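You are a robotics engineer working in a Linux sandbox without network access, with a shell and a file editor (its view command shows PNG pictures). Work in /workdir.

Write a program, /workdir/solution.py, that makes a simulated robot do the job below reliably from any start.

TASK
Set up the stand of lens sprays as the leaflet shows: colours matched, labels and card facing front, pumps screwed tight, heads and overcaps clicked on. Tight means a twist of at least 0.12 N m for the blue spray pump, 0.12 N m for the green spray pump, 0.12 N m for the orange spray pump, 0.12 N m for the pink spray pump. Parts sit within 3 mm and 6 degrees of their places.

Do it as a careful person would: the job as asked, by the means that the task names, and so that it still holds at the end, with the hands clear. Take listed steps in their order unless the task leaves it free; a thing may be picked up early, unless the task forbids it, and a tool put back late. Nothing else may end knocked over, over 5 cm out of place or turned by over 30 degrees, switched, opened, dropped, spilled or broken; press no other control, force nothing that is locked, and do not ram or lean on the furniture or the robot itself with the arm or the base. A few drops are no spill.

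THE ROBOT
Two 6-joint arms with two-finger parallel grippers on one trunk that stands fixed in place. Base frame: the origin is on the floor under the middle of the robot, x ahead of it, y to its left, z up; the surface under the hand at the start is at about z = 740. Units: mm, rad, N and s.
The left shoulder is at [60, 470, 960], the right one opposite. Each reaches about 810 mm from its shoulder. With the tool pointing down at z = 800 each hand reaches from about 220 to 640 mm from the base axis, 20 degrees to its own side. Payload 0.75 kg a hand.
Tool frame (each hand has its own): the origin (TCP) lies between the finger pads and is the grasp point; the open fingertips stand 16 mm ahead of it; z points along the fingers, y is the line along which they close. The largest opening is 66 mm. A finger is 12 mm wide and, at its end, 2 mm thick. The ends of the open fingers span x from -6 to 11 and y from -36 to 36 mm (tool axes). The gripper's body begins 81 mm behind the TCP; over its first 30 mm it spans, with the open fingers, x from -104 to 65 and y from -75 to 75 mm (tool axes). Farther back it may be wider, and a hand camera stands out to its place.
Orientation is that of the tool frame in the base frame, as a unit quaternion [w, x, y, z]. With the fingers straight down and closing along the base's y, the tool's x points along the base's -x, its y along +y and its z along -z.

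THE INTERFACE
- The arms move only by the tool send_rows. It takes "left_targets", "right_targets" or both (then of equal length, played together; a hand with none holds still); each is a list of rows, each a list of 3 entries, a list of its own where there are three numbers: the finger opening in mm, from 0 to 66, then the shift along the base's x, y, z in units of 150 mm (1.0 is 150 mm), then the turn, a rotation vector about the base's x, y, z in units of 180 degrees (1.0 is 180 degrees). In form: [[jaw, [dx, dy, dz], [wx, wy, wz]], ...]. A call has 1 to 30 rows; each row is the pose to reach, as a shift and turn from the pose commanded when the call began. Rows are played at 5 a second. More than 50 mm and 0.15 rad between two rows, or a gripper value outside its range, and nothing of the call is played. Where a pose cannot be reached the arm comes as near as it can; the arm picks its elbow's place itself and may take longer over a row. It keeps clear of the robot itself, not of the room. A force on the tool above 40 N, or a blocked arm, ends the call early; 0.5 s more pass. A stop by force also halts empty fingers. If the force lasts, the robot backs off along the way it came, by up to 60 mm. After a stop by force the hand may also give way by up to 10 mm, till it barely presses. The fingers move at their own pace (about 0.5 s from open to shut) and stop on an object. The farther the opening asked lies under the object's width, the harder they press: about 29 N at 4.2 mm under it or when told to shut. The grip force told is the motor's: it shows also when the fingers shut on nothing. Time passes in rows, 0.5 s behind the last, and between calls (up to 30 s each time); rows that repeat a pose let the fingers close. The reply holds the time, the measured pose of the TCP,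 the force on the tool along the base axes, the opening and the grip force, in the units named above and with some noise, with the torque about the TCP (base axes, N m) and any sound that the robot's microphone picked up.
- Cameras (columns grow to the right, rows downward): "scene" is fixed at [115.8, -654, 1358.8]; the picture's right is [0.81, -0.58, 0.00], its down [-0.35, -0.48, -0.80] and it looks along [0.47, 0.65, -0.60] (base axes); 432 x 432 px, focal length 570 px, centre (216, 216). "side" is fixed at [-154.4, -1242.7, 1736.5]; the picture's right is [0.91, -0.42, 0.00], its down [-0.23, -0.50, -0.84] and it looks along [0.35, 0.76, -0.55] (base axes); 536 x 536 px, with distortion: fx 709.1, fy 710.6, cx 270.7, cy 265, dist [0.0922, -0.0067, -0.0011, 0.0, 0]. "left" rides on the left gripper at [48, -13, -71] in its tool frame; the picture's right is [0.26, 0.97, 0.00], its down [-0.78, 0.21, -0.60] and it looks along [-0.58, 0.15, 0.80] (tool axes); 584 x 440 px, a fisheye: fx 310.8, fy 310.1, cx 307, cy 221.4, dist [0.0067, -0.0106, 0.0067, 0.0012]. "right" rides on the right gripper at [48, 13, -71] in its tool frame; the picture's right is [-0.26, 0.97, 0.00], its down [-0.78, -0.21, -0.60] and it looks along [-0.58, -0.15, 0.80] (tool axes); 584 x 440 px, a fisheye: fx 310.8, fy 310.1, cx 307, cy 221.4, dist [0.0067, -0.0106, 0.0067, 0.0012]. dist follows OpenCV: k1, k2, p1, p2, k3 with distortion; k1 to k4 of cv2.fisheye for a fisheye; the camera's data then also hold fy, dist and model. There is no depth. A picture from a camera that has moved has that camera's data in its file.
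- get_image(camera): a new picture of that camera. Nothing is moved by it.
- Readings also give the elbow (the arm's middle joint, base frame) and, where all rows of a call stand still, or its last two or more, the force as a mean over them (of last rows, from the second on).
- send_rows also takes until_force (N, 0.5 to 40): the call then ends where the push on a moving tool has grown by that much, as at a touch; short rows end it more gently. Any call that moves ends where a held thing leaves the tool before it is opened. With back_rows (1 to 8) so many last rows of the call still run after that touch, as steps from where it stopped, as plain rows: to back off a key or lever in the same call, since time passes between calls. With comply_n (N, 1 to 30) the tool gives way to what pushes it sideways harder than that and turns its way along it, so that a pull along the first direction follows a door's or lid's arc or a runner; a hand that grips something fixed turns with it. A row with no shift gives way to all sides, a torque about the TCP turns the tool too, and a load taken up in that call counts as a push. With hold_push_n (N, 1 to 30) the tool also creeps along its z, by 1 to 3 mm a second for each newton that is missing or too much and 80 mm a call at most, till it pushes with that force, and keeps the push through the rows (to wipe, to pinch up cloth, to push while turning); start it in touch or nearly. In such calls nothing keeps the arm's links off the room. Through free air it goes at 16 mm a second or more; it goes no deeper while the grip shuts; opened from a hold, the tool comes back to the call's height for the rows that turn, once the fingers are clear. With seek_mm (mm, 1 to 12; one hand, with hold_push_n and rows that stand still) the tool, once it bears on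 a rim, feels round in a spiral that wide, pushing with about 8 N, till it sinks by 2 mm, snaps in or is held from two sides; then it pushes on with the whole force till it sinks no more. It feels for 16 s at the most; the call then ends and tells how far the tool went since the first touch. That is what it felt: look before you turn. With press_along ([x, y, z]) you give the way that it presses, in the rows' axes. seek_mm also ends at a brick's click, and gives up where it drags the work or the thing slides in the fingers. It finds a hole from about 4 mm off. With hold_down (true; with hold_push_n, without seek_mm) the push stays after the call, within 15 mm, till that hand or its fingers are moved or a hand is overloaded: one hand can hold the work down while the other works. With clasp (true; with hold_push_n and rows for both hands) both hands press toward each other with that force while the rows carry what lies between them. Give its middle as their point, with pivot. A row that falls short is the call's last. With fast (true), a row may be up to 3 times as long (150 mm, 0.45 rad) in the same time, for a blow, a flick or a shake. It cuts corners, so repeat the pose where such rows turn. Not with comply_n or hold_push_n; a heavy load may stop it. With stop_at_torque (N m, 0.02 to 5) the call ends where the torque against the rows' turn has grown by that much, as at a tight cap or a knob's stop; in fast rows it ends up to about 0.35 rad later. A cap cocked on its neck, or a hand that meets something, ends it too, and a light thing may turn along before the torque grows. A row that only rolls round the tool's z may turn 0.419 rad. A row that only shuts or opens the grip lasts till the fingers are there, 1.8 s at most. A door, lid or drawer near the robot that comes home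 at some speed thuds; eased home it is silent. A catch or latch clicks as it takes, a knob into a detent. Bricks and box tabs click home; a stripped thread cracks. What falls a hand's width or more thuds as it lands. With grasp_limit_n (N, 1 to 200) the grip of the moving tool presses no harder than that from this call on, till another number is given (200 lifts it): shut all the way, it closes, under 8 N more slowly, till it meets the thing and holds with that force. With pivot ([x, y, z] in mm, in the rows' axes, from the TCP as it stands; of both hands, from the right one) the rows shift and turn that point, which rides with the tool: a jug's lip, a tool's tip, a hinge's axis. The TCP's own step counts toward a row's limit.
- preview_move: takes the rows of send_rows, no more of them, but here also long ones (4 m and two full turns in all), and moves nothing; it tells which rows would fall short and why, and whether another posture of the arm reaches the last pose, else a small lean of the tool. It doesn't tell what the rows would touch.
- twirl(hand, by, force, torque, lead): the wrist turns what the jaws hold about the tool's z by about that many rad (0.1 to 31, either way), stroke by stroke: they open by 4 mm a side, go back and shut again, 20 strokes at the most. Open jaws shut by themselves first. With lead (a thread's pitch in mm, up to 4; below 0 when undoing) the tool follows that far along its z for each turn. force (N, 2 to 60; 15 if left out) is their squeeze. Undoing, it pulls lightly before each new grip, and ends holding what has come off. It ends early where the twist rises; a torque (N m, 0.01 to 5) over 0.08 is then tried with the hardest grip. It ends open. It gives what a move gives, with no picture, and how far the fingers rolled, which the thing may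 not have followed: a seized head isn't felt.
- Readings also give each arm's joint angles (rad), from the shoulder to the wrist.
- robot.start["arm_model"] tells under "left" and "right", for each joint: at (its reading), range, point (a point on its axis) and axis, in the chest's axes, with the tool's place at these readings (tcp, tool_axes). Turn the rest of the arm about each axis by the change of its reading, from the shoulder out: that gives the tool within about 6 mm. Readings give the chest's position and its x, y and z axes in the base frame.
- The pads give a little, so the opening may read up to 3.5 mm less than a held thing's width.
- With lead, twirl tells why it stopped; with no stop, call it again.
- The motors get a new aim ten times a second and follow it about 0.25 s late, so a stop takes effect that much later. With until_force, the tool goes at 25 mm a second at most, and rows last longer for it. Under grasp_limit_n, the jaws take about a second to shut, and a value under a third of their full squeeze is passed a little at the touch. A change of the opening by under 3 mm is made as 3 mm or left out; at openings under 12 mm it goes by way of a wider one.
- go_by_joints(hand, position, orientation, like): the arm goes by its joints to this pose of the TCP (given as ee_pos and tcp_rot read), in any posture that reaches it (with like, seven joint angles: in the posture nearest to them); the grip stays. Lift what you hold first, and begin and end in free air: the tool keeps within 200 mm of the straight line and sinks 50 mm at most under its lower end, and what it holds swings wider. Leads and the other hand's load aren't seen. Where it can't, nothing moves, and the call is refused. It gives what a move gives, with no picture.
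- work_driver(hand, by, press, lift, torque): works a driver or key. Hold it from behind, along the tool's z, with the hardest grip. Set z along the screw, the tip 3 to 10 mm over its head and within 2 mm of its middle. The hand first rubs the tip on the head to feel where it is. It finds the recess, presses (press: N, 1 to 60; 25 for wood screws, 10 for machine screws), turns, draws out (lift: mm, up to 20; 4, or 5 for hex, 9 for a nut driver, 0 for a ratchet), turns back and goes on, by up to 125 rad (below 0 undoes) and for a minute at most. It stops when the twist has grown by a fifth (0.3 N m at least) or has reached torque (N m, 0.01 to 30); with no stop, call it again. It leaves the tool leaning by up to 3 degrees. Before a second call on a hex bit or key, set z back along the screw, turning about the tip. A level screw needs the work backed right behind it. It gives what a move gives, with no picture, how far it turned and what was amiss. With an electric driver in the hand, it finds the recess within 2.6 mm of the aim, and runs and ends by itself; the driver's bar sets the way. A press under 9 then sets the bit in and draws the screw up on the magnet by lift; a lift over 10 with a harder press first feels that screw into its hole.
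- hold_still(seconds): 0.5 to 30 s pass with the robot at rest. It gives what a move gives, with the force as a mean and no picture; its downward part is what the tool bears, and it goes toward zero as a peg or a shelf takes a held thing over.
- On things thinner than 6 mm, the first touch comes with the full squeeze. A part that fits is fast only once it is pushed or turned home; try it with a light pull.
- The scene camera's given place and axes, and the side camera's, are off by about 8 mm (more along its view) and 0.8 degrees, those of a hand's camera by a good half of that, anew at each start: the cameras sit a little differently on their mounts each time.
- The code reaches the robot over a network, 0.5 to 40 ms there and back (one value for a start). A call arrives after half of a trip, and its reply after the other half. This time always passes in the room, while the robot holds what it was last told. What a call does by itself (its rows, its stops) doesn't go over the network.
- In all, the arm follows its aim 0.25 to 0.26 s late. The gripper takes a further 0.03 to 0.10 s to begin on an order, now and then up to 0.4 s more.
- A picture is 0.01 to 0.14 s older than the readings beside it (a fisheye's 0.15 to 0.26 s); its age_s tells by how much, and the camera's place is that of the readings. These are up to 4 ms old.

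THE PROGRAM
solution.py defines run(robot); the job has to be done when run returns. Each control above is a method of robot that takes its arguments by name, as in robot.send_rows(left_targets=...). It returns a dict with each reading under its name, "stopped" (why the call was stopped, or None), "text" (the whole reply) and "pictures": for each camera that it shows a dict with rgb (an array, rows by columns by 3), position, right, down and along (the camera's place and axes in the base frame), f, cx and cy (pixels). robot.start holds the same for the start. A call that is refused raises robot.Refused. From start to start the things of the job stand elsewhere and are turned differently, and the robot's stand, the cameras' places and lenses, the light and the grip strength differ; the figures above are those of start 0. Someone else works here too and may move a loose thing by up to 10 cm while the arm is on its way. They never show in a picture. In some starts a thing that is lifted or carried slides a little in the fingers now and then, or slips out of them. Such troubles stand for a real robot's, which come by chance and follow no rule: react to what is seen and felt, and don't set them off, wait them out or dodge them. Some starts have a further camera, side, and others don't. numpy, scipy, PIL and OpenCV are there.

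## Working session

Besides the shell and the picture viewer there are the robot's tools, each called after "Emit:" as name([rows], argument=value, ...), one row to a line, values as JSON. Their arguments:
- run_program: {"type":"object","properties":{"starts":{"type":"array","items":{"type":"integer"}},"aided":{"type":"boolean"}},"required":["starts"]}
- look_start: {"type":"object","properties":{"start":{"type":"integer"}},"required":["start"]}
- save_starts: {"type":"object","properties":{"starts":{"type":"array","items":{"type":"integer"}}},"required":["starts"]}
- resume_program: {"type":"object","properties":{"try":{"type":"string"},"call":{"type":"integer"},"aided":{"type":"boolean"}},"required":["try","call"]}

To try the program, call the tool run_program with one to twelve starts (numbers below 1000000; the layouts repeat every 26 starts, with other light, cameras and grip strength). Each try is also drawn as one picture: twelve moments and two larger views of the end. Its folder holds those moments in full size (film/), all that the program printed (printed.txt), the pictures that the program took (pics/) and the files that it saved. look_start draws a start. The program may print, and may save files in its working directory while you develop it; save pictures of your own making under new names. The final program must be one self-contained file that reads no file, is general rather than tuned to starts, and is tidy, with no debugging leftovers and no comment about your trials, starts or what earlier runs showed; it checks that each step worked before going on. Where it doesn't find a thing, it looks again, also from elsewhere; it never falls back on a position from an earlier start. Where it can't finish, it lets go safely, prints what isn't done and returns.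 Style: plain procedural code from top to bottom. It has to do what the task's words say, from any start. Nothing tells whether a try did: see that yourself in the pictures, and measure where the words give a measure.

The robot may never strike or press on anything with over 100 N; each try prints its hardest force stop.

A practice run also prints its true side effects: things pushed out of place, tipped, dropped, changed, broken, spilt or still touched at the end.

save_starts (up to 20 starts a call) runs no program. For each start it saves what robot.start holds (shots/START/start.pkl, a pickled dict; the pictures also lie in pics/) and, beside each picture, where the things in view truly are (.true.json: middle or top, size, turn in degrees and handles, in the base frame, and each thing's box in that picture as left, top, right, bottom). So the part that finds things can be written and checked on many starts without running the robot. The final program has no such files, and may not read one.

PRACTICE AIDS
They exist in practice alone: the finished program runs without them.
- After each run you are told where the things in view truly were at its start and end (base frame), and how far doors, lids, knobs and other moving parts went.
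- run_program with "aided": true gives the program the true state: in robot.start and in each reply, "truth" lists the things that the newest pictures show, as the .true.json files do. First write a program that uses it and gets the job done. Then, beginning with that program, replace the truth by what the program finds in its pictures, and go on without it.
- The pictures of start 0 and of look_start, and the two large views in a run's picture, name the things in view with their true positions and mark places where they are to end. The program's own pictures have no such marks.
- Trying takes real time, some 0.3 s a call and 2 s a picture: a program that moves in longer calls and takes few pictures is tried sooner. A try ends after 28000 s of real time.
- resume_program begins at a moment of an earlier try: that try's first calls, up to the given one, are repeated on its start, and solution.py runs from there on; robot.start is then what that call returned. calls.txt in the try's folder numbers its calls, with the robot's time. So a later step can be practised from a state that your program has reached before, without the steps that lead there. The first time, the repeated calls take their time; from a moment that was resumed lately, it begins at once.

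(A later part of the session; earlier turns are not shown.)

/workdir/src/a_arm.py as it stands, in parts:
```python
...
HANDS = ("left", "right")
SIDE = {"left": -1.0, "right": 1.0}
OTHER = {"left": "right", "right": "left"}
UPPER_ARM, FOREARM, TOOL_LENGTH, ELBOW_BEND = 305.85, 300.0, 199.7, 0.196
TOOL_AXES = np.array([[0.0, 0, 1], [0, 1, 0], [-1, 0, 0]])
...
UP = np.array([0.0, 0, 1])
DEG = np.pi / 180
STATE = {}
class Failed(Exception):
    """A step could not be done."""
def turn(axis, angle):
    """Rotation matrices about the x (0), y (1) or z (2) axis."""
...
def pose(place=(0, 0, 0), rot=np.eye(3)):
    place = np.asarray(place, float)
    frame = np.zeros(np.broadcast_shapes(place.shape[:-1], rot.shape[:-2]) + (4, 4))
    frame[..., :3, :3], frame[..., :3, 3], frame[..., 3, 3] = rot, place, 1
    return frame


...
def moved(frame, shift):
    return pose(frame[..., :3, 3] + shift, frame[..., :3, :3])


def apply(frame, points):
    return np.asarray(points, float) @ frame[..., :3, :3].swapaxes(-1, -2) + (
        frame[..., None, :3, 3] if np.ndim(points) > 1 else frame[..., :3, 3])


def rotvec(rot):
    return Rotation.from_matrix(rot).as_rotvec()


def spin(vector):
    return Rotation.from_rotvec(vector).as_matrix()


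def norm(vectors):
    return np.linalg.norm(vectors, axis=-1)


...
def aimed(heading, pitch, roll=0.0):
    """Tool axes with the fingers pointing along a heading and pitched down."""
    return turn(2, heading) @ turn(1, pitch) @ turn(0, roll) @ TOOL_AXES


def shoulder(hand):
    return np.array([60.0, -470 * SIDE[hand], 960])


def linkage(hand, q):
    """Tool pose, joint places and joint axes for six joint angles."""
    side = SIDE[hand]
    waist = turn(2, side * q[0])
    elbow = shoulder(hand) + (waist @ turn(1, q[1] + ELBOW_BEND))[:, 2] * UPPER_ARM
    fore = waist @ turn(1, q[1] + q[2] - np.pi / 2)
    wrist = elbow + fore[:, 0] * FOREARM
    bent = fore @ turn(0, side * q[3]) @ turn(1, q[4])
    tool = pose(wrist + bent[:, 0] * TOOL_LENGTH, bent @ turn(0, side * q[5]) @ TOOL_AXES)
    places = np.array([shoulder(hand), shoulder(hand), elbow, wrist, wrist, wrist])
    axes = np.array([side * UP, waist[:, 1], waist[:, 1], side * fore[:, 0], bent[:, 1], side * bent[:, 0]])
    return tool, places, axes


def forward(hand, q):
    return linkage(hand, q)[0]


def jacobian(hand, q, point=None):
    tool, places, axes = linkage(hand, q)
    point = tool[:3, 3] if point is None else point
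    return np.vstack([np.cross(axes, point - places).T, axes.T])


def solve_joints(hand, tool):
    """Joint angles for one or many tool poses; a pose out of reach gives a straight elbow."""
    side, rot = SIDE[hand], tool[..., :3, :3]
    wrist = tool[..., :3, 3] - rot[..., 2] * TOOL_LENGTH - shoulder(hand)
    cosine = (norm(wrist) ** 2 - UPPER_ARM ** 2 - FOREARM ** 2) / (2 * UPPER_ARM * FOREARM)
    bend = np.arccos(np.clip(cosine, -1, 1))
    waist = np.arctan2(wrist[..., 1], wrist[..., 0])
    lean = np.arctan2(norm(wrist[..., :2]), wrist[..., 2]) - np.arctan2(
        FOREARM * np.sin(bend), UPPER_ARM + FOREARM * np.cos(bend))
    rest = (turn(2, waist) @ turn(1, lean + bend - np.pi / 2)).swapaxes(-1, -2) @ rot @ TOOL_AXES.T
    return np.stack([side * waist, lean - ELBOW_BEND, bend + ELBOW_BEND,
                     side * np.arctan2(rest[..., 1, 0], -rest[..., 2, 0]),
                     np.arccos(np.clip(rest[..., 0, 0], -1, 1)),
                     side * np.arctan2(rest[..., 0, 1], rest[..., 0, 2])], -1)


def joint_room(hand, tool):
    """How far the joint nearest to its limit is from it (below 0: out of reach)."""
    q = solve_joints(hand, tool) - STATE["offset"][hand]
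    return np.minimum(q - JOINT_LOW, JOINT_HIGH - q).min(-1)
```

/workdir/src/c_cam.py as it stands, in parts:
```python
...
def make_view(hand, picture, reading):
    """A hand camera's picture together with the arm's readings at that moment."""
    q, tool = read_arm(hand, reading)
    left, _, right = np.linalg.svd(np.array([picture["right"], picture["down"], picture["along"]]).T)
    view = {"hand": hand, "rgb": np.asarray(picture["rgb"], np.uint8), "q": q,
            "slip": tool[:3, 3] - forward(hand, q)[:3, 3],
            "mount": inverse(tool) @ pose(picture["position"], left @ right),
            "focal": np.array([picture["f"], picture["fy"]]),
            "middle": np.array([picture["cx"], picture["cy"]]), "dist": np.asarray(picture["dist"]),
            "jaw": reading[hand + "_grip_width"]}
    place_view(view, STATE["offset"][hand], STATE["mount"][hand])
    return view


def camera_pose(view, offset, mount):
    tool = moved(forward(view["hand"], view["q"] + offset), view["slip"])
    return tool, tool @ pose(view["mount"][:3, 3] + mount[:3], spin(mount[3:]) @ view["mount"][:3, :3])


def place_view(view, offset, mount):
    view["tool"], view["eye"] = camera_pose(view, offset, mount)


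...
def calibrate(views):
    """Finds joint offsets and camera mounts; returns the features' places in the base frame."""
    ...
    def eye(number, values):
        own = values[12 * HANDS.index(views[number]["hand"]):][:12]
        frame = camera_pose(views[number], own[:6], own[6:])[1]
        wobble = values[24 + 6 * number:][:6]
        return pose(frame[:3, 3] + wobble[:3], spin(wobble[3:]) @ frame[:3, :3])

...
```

View /tmp/m.png

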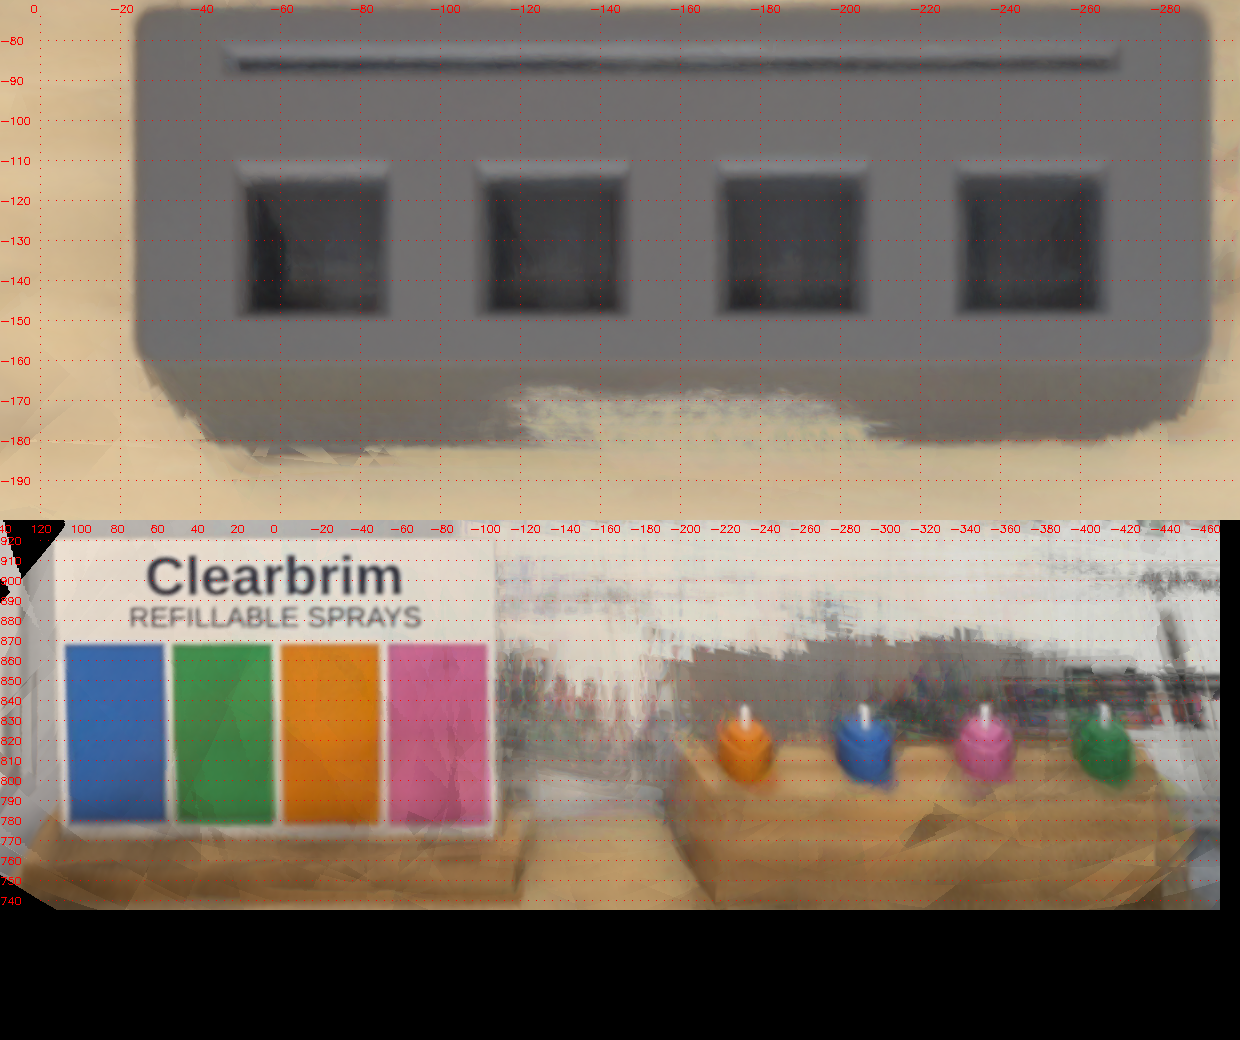

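```bash
cd /workdir; rm src/b_read.py; python3 - <<'E'
s=open('src/a_arm.py').read()
a=s.index('def linkage'); b=s.index('def solve_joints')
s=s[:a]+'''def linkage(hand, q):
    """Tool pose, joint places and joint axes for one or many sets of six joint angles."""
    side, q = SIDE[hand], np.moveaxis(np.asarray(q, float), -1, 0)
    waist = turn(2, side * q[0])
    base = shoulder(hand) + 0 * waist[..., 2]
    elbow = base + (waist @ turn(1, q[1] + ELBOW_BEND))[..., 2] * UPPER_ARM
    fore = waist @ turn(1, q[1] + q[2] - np.pi / 2)
    wrist = elbow + fore[..., 0] * FOREARM
    bent = fore @ turn(0, side * q[3]) @ turn(1, q[4])
    tool = pose(wrist + bent[..., 0] * TOOL_LENGTH, bent @ turn(0, side * q[5]) @ TOOL_AXES)
    places = np.stack([base, base, elbow, wrist, wrist, wrist], -2)
    axes = np.stack([side * waist[..., 2], waist[..., 1], waist[..., 1],
                     side * fore[..., 0], bent[..., 1], side * bent[..., 0]], -2)
    return tool, places, axes


def forward(hand, q):
    return linkage(hand, q)[0]


def jacobian(hand, q, point):
    """Shift of a point on the tool and turn of the tool for each joint's turn."""
    _, places, axes = linkage(hand, q)
    return np.vstack([np.cross(axes, point - places).T, axes.T])


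'''+s[b:]
open('src/a_arm.py','w').write(s)
s=open('src/c_cam.py').read()
s=s.replace('''            "jaw": reading[hand + "_grip_width"]}
''','''            "hands": {h: (tool_pose(h, reading), reading[h + "_grip_width"]) for h in HANDS}}
''')
s=s.replace('''    view["tool"], view["eye"] = camera_pose(view, offset, mount)
''','''    tool, view["eye"] = camera_pose(view, offset, mount)
    view["hands"][view["hand"]] = (tool, view["hands"][view["hand"]][1])


def look(hand):
    picture = call("get_image", camera=hand)["pictures"][hand]
    return make_view(hand, picture, STATE["reading"])
''')
open('src/c_cam.py','w').write(s)
E
cat > src/b_move.py <<'E'
# ---------------------------------------------------------------- moving the soft arms
# Joint angles here are true ones: the reading plus the calibrated offset. The motors' aim
# lies beyond them by the sag under gravity, the friction and a bias that is learnt on the way.

FRICTION = np.array([0.001, 0.012, 0.005, 0.002, 0.002, 0.002])
STIFFNESS = np.array([400.0, 250, 220, 150, 100, 20]) * 1000


def call(name, **arguments):
    try:
        reply = getattr(STATE["robot"], name)(**arguments)
    except STATE["robot"].Refused as refusal:
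        raise Failed(f"{name} was refused: {refusal}")
    if "left_ee_pos" in reply:
        STATE["reading"] = reply
    return reply


def read_arm(hand, reading):
    """Joint angles and tool pose as the motors report them."""
    q = np.array(reading[hand + "_joint angles"], float)[[0, 1, 3, 4, 5, 6]]
    return q, pose(reading[hand + "_ee_pos"], forward(hand, q)[:3, :3])


def joints(hand):
    return read_arm(hand, STATE["reading"])[0] + STATE["offset"][hand]


def tool_pose(hand, reading=None):
    q, tool = read_arm(hand, reading or STATE["reading"])
    return moved(forward(hand, q + STATE["offset"][hand]), tool[:3, 3] - forward(hand, q)[:3, 3])


def opening(hand):
    return STATE["reading"][hand + "_grip_width"]


def sag(hand, q):
    tool, _, axes = linkage(hand, q)
    lever = axes @ np.cross(tool[:3, 2], -UP)
    fore = np.cos(q[1] + q[2] - np.pi / 2)
    return np.array([0, 16 * (np.sin(q[1] + ELBOW_BEND) + 0.6 * fore + 0.15 * lever[1]),
                     7 * (fore + 0.25 * lever[2]), 10 * lever[3], 6 * lever[4], 0]) / 1000


def play(hand, aims, jaw=None, pace=30.0, rest=0, **options):
    """Takes the motors' aim through joint angles, at so many mm a row."""
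    if jaw is not None:
        STATE["jaw"][hand] = float(np.clip(jaw, 0, 66))
    path = [STATE["aim"][hand]]
    for aim in aims:
        line = np.linspace(path[-1], aim, 9)
        tools = forward(hand, line)
        turns = norm(rotvec(tools[1:, :3, :3] @ tools[:-1, :3, :3].swapaxes(1, 2)))
        rows = max(8 * norm(np.diff(tools[:, :3, 3], axis=0)).max() / pace, 8 * turns.max() / 0.12,
                   np.abs(aim - path[-1]).max() / 0.15, 1)
        path += list(np.linspace(path[-1], aim, int(np.ceil(rows)) + 1)[1:])
    path, text = path[1:] + [path[-1]] * rest, ""
    for part in np.array_split(np.array(path), (len(path) + 23) // 24):
        begin, tools = forward(hand, STATE["aim"][hand]), forward(hand, part)
        shifts = (tools[:, :3, 3] - begin[:3, 3]) / 150
        turns = rotvec(tools[:, :3, :3] @ begin[:3, :3].T) / np.pi
        rows = [[STATE["jaw"][hand], s.tolist(), t.tolist()] for s, t in zip(shifts, turns)]
        reply = call("send_rows", **{hand + "_targets": rows}, **options)
        text += reply["text"]
        if reply["stopped"] or "out of reach" in reply["text"]:
            resume(hand)
            raise Failed(f"the {hand} arm was stopped: {reply['stopped'] or 'out of reach'}")
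        STATE["aim"][hand] = part[-1]
    return text


def resume(hand):
    """Gives the motors a known aim, at the place where the arm is."""
    q = joints(hand)
    aim = q - STATE["offset"][hand] - sag(hand, q)
    aim[2] = max(aim[2], 0.3)
    tool = forward(hand, aim)
    call("go_by_joints", hand=hand, position=tool[:3, 3].tolist(),
         orientation=np.roll(Rotation.from_matrix(tool[:3, :3]).as_quat(), 1).tolist(),
         like=np.insert(aim, 2, 0).tolist())
    STATE["aim"][hand], STATE["drag"][hand], STATE["bias"][hand] = aim, np.zeros(6), np.zeros(6)


def drive(hand, path, force=None, point=None, **options):
    """Goes through true joint angles; with a force, the arm leans on a point with it."""
    aims, last, drag = [], joints(hand), STATE["drag"][hand]
    for q in path:
        drag = np.where(np.abs(q - last) > 0.0012, np.sign(q - last), drag)
        aim = q - STATE["offset"][hand] - sag(hand, q) + FRICTION * drag + STATE["bias"][hand]
        if force is not None:
            aim = aim + jacobian(hand, q, point)[:3].T @ force / STIFFNESS
        aims.append(aim)
        last = q
    STATE["drag"][hand] = drag
    return play(hand, aims, **options)


def learn_bias(hand):
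    """After a move in free air: what the aim holds beyond sag and friction."""
    q = joints(hand)
    bias = STATE["aim"][hand] - q + STATE["offset"][hand] + sag(hand, q) - FRICTION * STATE["drag"][hand]
    STATE["bias"][hand] = np.clip(bias, -0.035, 0.035)


def line_to(hand, goal, step=12.0):
    """Joint angles along the straight way to a tool pose."""
    begin = tool_pose(hand)
    shift, twist = goal[:3, 3] - begin[:3, 3], rotvec(goal[:3, :3] @ begin[:3, :3].T)
    share = np.linspace(0, 1, int(max(norm(shift) / step, norm(twist) / 0.1)) + 2)[1:, None]
    tools = pose(begin[:3, 3] + share * shift, spin(share * twist) @ begin[:3, :3])
    if joint_room(hand, tools).min() < -0.1:
        raise Failed(f"the {hand} arm cannot reach along its way")
    return solve_joints(hand, tools)


def slide(hand, goal, step=12.0, **options):
    text = drive(hand, line_to(hand, goal, step), **options)
    learn_bias(hand)
    return text


def fine_step(hand, goal, spot, slack):
    """Joint angles that bring a spot of the tool to its goal, sparing the sticky big joints."""
    q, tool = joints(hand), tool_pose(hand)
    point = apply(tool, spot)
    weight = np.r_[3, 3, 1 / slack, np.full(3, 70.0)]
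    error = np.r_[apply(goal, spot) - point, rotvec(goal[:3, :3] @ tool[:3, :3].T)] * weight
    slopes = jacobian(hand, q, point) * weight[:, None]
    best = (np.inf, None)
    for choice in range(8):
        used = np.array([choice & 1, choice & 2, choice & 4, 1, 1, 1], bool)
        change, part = np.zeros(6), slopes[:, used]
        change[used] = np.linalg.solve(part.T @ part + 150 * np.eye(used.sum()), part.T @ error)
        back = change[:3] * STATE["drag"][hand][:3] < 0
        cost = ((slopes @ change - error) ** 2).sum() + 150 * change @ change + (
            used[:3] @ (2.0, 0.5, 1.0) + back @ (0.5, 6.0, 2.0))
        best = min(best, (cost, change), key=lambda pair: pair[0])
    return q + best[1]


def settle(hand, goal, spot=(0, 0, 0), within=0.5, slack=1.0, tries=10):
    """Corrects in small steps till a spot of the tool is at its goal; returns what is left."""
    for attempt in range(tries + 1):
        tool = tool_pose(hand)
        miss = apply(goal, spot) - apply(tool, spot)
        if attempt == tries or (norm(miss[:2]) < within and abs(miss[2]) < slack
                                and norm(rotvec(goal[:3, :3] @ tool[:3, :3].T)) < 1.5 * DEG):
            return miss
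        drive(hand, [fine_step(hand, goal, spot, slack)], pace=4.0)
        learn_bias(hand)


def set_jaw(hand, jaw, **options):
    return play(hand, [], jaw=jaw, rest=3, **options)


def take_over(robot):
    STATE.update(robot=robot, reading=robot.start, things={})
    for name, size in (("offset", 6), ("mount", 6), ("aim", 6), ("drag", 6), ("bias", 6)):
        STATE[name] = {hand: np.zeros(size) for hand in HANDS}
    STATE["jaw"] = {hand: 66.0 for hand in HANDS}
    for hand in HANDS:
        resume(hand)


E
cat > dev/dbg.py <<'E'
import pickle, time
np.set_printoptions(precision=2, suppress=True, linewidth=170)
VIEWS=[]
_look=look
def look(hand):
    v=_look(hand); VIEWS.append(v); return v
def dump():
    pickle.dump((VIEWS,{k:v for k,v in STATE.items() if k not in('robot',)},STATE['robot'].start.get('truth')),open('views.pkl','wb'))
E
cat > dev/e3.py <<'E'
SURVEY=[(300,330,950,0,100,0),(420,340,940,-35,80,25),(490,210,970,-35,55,-25),(470,60,940,-15,60,35),(370,30,920,-30,95,-25),(290,130,1010,5,75,20),(270,0,930,-15,105,40),(400,170,920,-5,85,-50),(330,230,900,-30,60,0)]
def goto(hand,T,**k):
    drive(hand,[solve_joints(hand,T)],rest=1,**k); learn_bias(hand)
def park(hand): goto(hand,pose([280,-400*SIDE[hand],1000],aimed(0,90*DEG)))
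def run(robot):
    take_over(robot)
    for h in HANDS:
        park(OTHER[h]); s=-SIDE[h]
        for x,y,z,a,p,r in SURVEY:
            T=pose([x,s*y-30*(s<0),z],aimed(s*a*DEG,p*DEG,s*r*DEG)); print(h,solve_joints(h,T),joint_room(h,T))
            goto(h,T); print('  err',tool_pose(h)[:3,3]-T[:3,3],STATE['bias'][h]*1000); look(h)
    t=time.time(); calibrate(list(VIEWS)); print('cal',time.time()-t,STATE['offset'],STATE['mount'])
    h='right'
    rng=np.random.default_rng(0)
    for p,R in (([480,0,900],aimed(.7,55*DEG)),([400,-200,850],aimed(.2,85*DEG)),([520,60,910],aimed(.8,42*DEG))):
        T=pose(p,R); goto(h,moved(T,[0,0,25])); slide(h,T)
        for i in range(8):
            c=STATE['reading']['clock']; m=settle(h,T,within=0.4); print('settle',m,round(STATE['reading']['clock']-c,1),rotvec(T[:3,:3]@tool_pose(h)[:3,:3].T)/DEG)
            T=moved(T,np.r_[rng.normal(0,1.5,2),-3*(i%2)])
    goto('right',pose([390,-130,930],aimed(0,90*DEG)))
    goto('left',pose([380,70,985],aimed(-85*DEG,38*DEG)))
    for jaw,rolls in ((66,(0,90)),(25,(135,90,45,0,-45,-85))):
        for a in rolls:
            goto('right',pose([390,-130,930],aimed(a*DEG,90*DEG)),jaw=jaw); look('left')
    park('left')
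    card=np.array([t['centre'] for t in robot.start['truth'] if 'card' in t['name']][0])
    # stiffness: press on the rack top with shut fingers
    for h,p,R in(('right',card+[-115,-160,0],aimed(.75,55*DEG)),):
        p[2]=805; T=pose(p,R); goto(h,moved(T,[0,0,90]),jaw=0); slide(h,T); settle(h,T)
        slide(h,moved(T,[0,0,-6])); drive(h,line_to(h,moved(T,[0,0,-12])),rest=3); q=joints(h); T0=tool_pose(h); tip=apply(T0,[5,0,15])
        print('touch',T0[:3,3]-p,tip)
        for F in(0,3,6,10,15,20,25,30,20,10,0):
            drive(h,[q],force=-F*UP,point=tip,rest=3,pace=8); r=STATE['reading']
            J=jacobian(h,joints(h),tool_pose(h)[:3,3]); tau=J.T@np.r_[np.array(r[h+'_mean force'])/1000,np.array(r[h+'_ft_torque'])/1000*1000/1000*1000]*1.0
            print(F,r[h+'_mean force'],r[h+'_ft_torque'],apply(tool_pose(h),[5,0,15])-tip,(joints(h)-q)*1000,(STATE['aim'][h]+STATE['offset'][h]-joints(h))*1000,J[:3].T@r[h+'_mean force']/1000+J[3:].T@r[h+'_ft_torque']); look(h)
        slide(h,moved(T,[0,0,60]))
    dump()
E
cat > mk.sh <<'E'
#!/bin/bash
cd /workdir; cat src/[a-y]_*.py dev/dbg.py "$@" > solution.py; python3 -m py_compile solution.py
E
chmod +x mk.sh; ./mk.sh dev/e3.py
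```

```text
(no output)
```

Emit:
run_program(starts=[2], aided=true)

```text
start 2: the program crashed; ended at 241 s after 251 calls; force stops 1, the hardest at 42 N; side effects: none; picture: runs/006_start2/film.png
truly, at the start (base frame, mm): blue atomiser bottle middle [365.0, 283.0, 786.0], turned 0.0 degrees; green atomiser bottle middle [292.0, 37.0, 786.0], turned -28.0 degrees; orange atomiser bottle middle [311.0, 121.0, 786.0], turned 6.0 degrees; pink atomiser bottle middle [482.0, 304.0, 786.0], turned 22.0 degrees; header card middle [590.0, 180.0, 835.0], turned -90.0 degrees; blue spray pump middle [588.0, -115.0, 795.0], turned -90.0 degrees; blue spray head middle [443.0, -235.0, 756.0], turned -90.0 degrees; blue overcap middle [383.0, -170.0, 762.0], turned -90.0 degrees; green spray pump middle [588.0, -235.0, 795.0], turned -90.0 degrees; green spray head middle [503.0, -235.0, 756.0], turned -90.0 degrees; green overcap middle [337.0, -186.0, 760.0], turned 117.0 degrees; orange spray pump middle [588.0, -55.0, 795.0], turned -90.0 degrees; orange spray head middle [458.0, -179.0, 756.0], turned 2.0 degrees; orange overcap middle [383.0, -235.0, 762.0], turned -90.0 degrees; pink spray pump middle [588.0, -175.0, 795.0], turned -90.0 degrees; pink spray head middle [503.0, -170.0, 756.0], turned -90.0 degrees
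truly, at the end (base frame, mm): blue atomiser bottle middle [365.0, 283.0, 786.0], turned 0.0 degrees; green atomiser bottle middle [292.0, 37.0, 786.0], turned -28.0 degrees; orange atomiser bottle middle [311.0, 121.0, 786.0], turned 6.0 degrees; pink atomiser bottle middle [482.0, 304.0, 786.0], turned 22.0 degrees; header card middle [590.0, 180.0, 835.0], turned -90.0 degrees; blue spray pump middle [588.0, -115.0, 795.0], turned -90.0 degrees; blue spray head middle [443.0, -235.0, 756.0], turned -90.0 degrees; blue overcap middle [328.0, -116.0, 762.0], turned -96.0 degrees; green spray pump middle [588.0, -235.0, 795.0], turned -90.0 degrees; green spray head middle [503.0, -235.0, 756.0], turned -90.0 degrees; green overcap middle [336.0, -187.0, 760.0], turned -153.0 degrees; orange spray pump middle [588.0, -55.0, 795.0], turned -90.0 degrees; orange spray head middle [458.0, -179.0, 756.0], turned 2.0 degrees; orange overcap middle [383.0, -235.0, 762.0], turned -90.0 degrees; pink spray pump middle [588.0, -175.0, 795.0], turned -90.0 degrees; pink spray head middle [503.0, -170.0, 756.0], turned -90.0 degrees
0.04]
settle [ 0.26  0.75 -0.43] 7.2 [ 0.58 -1.71  0.09]
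settle [0.57 0.71 2.71] 7.8 [ 0.68 -0.8  -0.12]
settle [-0.05 -0.35  0.28] 3.5 [ 0.22 -0.75 -0.24]
settle [-0.24 -0.04  0.49] 1.4 [ 0.36 -0.84 -0.09]
settle [-0.53 -0.53 -0.51] 7.2 [ 0.52 -1.22 -0.3 ]
settle [-0.55 -0.2  -0.61] 7.2 [ 0.64 -1.26 -0.42]
settle [ 0.39 -0.04  0.2 ] 0.9 [ 0.61 -1.24 -0.24]
settle [-0.15 -0.91  0.32] 7.7 [ 1.1  -0.91  0.03]
settle [0.45 0.08 1.85] 7.2 [ 1.76 -1.33  0.3 ]
touch [ 0.83  2.7  -2.87] [479.24  25.92 787.03]
0 [-3.03, -3.07, 6.02] [-0.07, 0.11, -0.06] [0.08 0.12 0.  ] [-2.  0.  0.  7.  0. -4.] [-1.19 -6.59 -5.7   5.02 -2.1  -2.54] [ 0.16 -3.08 -0.83  0.05  0.13  0.06]
3 [-0.71, -0.63, 9.16] [-0.2, 0.19, -0.05] [0.21 0.25 0.03] [ 0. -2.  2.  3. -4. -2.] [-1.19  3.2  -2.49  5.32  5.39 -4.53] [ 0.04 -5.48 -2.9  -0.07 -0.61  0.03]
6 [-5.92, -7.2, 11.46] [0.12, -0.15, 0.07] [ 0.26  0.3  -0.  ] [ 0.  1. -5.  7.  5. -6.] [-1.19  7.99 -0.27  1.62  3.89 -0.52] [-0.01 -6.11 -1.66 -0.15  0.03 -0.07]
10 [1.77, 2.23, 17.58] [-0.22, 0.11, 0.0] [ 0.39  0.24 -0.08] [-2.  0. -2.  9.  0. -7.] [ 0.81 19.38 13.68  0.02  9.56  0.49] [  0.06 -11.55  -7.28  -0.31  -2.2   -0.05]
15 [-0.6, -0.9, 21.1] [0.3, -0.16, -0.01] [0.4  0.13 0.02] [-2.  0.  0.  7. -2. -7.] [ 0.81 32.36 20.37  2.53 17.39  0.51] [ -0.09 -13.77  -7.98  -0.23  -2.53   0.07]
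20 [2.06, 2.02, 23.74] [0.28, -0.29, 0.08] [0.3 0.1 0. ] [0. 0. 0. 0. 0. 0.] [-1.19 45.34 29.06 10.03 25.22 -6.48] [ -0.09 -16.16 -10.26  -0.49  -3.52  -0.07]
25 [7.2, 9.14, 29.23] [0.02, 0.04, -0.07] [ 0.35 -0.    0.01] [ 0.  0.  0. -7. -2.  5.] [ -1.19  58.33  37.76  17.54  33.05 -11.46] [  0.19 -20.67 -14.62  -0.45  -5.14   0.08]
Traceback (most recent call last):
  File "solution.py", line 516, in run
    drive(h,[q],force=-F*UP,point=tip,rest=3,pace=8); r=STATE['reading']
    ~~~~~^^^^^^^^^^^^^^^^^^^^^^^^^^^^^^^^^^^^^^^^^^^
  File "solution.py", line 233, in drive
    return play(hand, aims, **options)
  File "solution.py", line 205, in play
    raise Failed(f"the {hand} arm was stopped: {reply['stopped'] or 'out of reach'}")
<run_path>.Failed: the right arm was stopped: stopped in row 4 (right hand): the force on the tool passed its limit at 42 N (the readings are from after the stop); the commanded pose is now the measured one
```

```bash
cd /workdir; head -c 5500 $(ls -d runs/* | tail -1)/printed.txt
```

```text
left [ 0.47 -0.09  2.06  0.08  1.33  0.45] 0.6865028093653769
  err [-0.6  0.2  1.9] [ 0.37  3.62  2.51 -0.62 -7.97  3.36]
left [ 0.32  0.05  1.93  0.06  0.99 -0.75] 0.7427621423135501
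  err [-1.2 -1.2 -3.9] [-4.03 -2.49 -2.11 -0.24 -3.24 -2.53]
left [0.52 0.17 1.78 0.09 0.58 0.29] 0.3315811973280606
  err [0.9 1.5 0.9] [ 0.05  0.06 -0.87 -0.61 -4.65 -3.14]
left [ 0.89  0.54  1.28 -0.38  0.92  0.18] 0.660888770804515
  err [-0.8 -2.4  1.3] [-1.7   1.18 -1.2  -5.17  1.5   4.3 ]
left [0.94 0.79 0.82 0.04 1.61 0.86] 0.3818899371350121
  err [2.2 1.8 0.1] [ 1.13  2.79 -5.32  0.49  4.26  1.98]
left [ 1.09  0.11  1.62 -0.25  1.31  0.88] 0.7864005596064578
  err [ 0.2 -0.7  2.1] [-0.15  0.37  5.31  0.45 -5.14 -2.59]
left [1.08 0.76 0.86 0.19 1.7  0.13] 0.39818751527473717
  err [-2.1  0.3 -0.4] [-2.72  2.57 -0.92 -2.32 -5.35 -3.12]
left [ 0.75  0.35  1.58 -0.06  1.15  1.55] 0.8538796106225159
  err [0.9 0.  0.1] [-0.23  1.7   0.42 -6.83 -3.62  4.74]
left [ 0.8  -0.09  2.35 -0.36  0.4   0.58] 0.14710192302252056
  err [1.  0.5 1.2] [-0.31  4.73  2.92  0.75 -6.51 -1.5 ]
right [ 0.38 -0.13  2.11  0.07  1.33  0.36] 0.6434694412186821
  err [-1.8 -2.7 -2. ] [ 2.96 -1.66 -8.85  0.57  5.37  2.65]
right [ 0.24  0.02  1.96  0.08  0.99 -0.85] 0.7414721486230423
  err [0.4 1.8 1.6] [-0.99 -2.92 -1.8  -2.61 -3.17  1.09]
right [0.45 0.13 1.84 0.17 0.57 0.17] 0.3239260736256001
  err [ 2.  -1.1  0.2] [ 1.61 -5.01  4.12  0.57 -7.24 -2.99]
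right [ 0.85  0.46  1.41 -0.37  0.86  0.16] 0.605192783612666
  err [-1.1  2.9  3.8] [-2.25  1.27  3.09  0.41  0.01  3.42]
right [0.91 0.67 1.03 0.03 1.52 0.82] 0.5314217664863297
  err [ 2.6 -2.2 -0.7] [ 2.37 -0.14  4.5   3.38 -2.54  3.75]
right [ 1.05  0.02  1.73 -0.25  1.28  0.85] 0.8178950575900352
  err [-0.4 -0.3 -2.6] [ 2.92 -3.85  0.3  -0.72 -1.47 -1.78]
right [1.05 0.63 1.08 0.18 1.61 0.08] 0.48853243223509635
  err [-2.1 -0.3  0.8] [ -0.85   7.37 -15.9    2.07  11.04  -5.21]
right [ 0.69  0.29  1.67 -0.06  1.12  1.5 ] 0.8663446585720596
  err [1.2 1.7 0.3] [-2.85 -0.44 -1.85  2.75  0.36 -0.28]
right [ 0.72 -0.15  2.42 -0.27  0.37  0.42] 0.12039708740622151
  err [ 2.  -2.   1.4] [ 5.4   4.74 -1.12 -1.3  -3.23  4.54]
cal 3.102224588394165 {'left': array([ 0.02,  0.  , -0.01, -0.06,  0.01,  0.02]), 'right': array([ 0.  , -0.  , -0.  ,  0.01, -0.01, -0.02])} {'left': array([ 2.06, -0.5 , -8.41, -0.  , -0.01, -0.  ]), 'right': array([-0.43,  0.45, -1.81,  0.01, -0.  , -0.  ])}
settle [ 0.95 -0.26  0.99] 7.4 [ 0.48 -0.35  0.16]
settle [0.06 0.24 0.01] 2.3 [ 0.66 -0.22  0.48]
settle [-0.37 -0.12 -0.59] 5.4 [ 0.79 -0.17  0.76]
settle [0.21 0.23 0.11] 2.1 [ 1.13 -0.22  0.03]
settle [-0.23 -0.46 -1.  ] 7.3 [ 0.95 -0.35  0.38]
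settle [ 0.1  -0.78  0.54] 7.1 [ 1.44 -0.97  0.68]
settle [0.84 0.75 1.09] 7.2 [ 2.36 -1.43  0.16]
settle [-1.07 -0.59 -1.25] 7.9 [-0.5   0.34 -0.14]
settle [-0.08 -0.07  0.49] 0.7 [-0.16 -0.31  0.  ]
settle [-0.09 -0.16 -0.27] 1.6 [ 0.37 -0.91  0.05]
settle [-0.09 -0.09 -0.28] 3.8 [ 0.12 -0.96  0.38]
settle [ 0.02  0.06 -0.6 ] 0.7 [-0.29 -1.09  0.03]
settle [-0.09  0.08  0.52] 4.3 [-0.12 -1.49 -0.1 ]
settle [ 0.16 -0.18  0.41] 6.4 [-0.26 -1.14  0.14]
settle [-0.25 -0.28 -0.55] 2.8 [ 0.35 -1.37  0.04]
settle [ 0.26  0.75 -0.43] 7.2 [ 0.58 -1.71  0.09]
settle [0.57 0.71 2.71] 7.8 [ 0.68 -0.8  -0.12]
settle [-0.05 -0.35  0.28] 3.5 [ 0.22 -0.75 -0.24]
settle [-0.24 -0.04  0.49] 1.4 [ 0.36 -0.84 -0.09]
settle [-0.53 -0.53 -0.51] 7.2 [ 0.52 -1.22 -0.3 ]
settle [-0.55 -0.2  -0.61] 7.2 [ 0.64 -1.26 -0.42]
settle [ 0.39 -0.04  0.2 ] 0.9 [ 0.61 -1.24 -0.24]
settle [-0.15 -0.91  0.32] 7.7 [ 1.1  -0.91  0.03]
settle [0.45 0.08 1.85] 7.2 [ 1.76 -1.33  0.3 ]
touch [ 0.83  2.7  -2.87] [479.24  25.92 787.03]
0 [-3.03, -3.07, 6.02] [-0.07, 0.11, -0.06] [0.08 0.12 0.  ] [-2.  0.  0.  7.  0. -4.] [-1.19 -6.59 -5.7   5.02 -2.1  -2.54] [ 0.16 -3.08 -0.83  0.05  0.13  0.06]
3 [-0.71, -0.63, 9.16] [-0.2, 0.19, -0.05] [0.21 0.25 0.03] [ 0. -2.  2.  3. -4. -2.] [-1.19  3.2  -2.49  5.32  5.39 -4.53] [ 0.04 -5.48 -2.9  -0.07 -0.61  0.03]
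6 [-5.92, -7.2, 11.46] [0.12, -0.15, 0.07] [ 0.26  0.3  -0.  ] [ 0.  1. -5.  7.  5. -6.] [-1.19  7.99 -0.27  1.62  3.89 -0.52] [-0.01 -6.11 -1.66 -0.15  0.03 -0.07]
10 [1.77, 2.23, 17.58] [-0.22, 0.11, 0.0] [ 0.39  0.24 -0.08] [-2.  0. -2.  9.  0. -7.] [ 0.81 19.38 13.68  0.02  9.56  0.49] [  0.06 -11.55  -7.28  -0.31  -2.2   -0.05]
15 [-0.6, -0.9, 21.1] [0.3, -0.16, -0.01] [0.4  0.13 0.02] [-2.  0.  0.  7. -2. -7.] [ 0.81 32.36 20.37  2.53 17.39  0.51] [ -0.09 -13.77  -7.98  -0.23  -2.53   0.07]
20 [2.06, 2.02, 23.74] [0.28, -0.29, 0.08] [0.3 0.1 0. ] [0. 0. 0. 0. 0. 0.] [-1.19 45.34 29.06 10.03 25.22 -6.48] [ -0.09 -16.16 -10.26  -0.49  -3.52  -0.07]
25 [7.2, 9.14, 29.23] [0.02, 0.04, -0.07] [ 0.35 -0.    0.01] [ 0.  0.  0. -7. -2.  5.] [ -1.19  58.33  37.76  17.54  33.05 -11.46] [  0.19 -20.67 -14.62  -0.45  -5.14   0.08]
Traceback (most recent call last):
  File "solution.py", line 516, in run
    drive(h,[q],force=-F*UP,point=tip,rest=3,pace=8); r=STATE['reading']
    ~~~~~^^^^^^^^^^^^^^^^^^^^^^^^^^^^^^^^^^^^^^^^^^^
  File "solution.py", line 233, in drive
    return play(hand, aims, **options)
  File "solution.py", line 205, in play
    raise Failed(f"the {hand} arm was stopped: {reply['stopped'] or 'out of reach'}")
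<run_path>.Failed:
```

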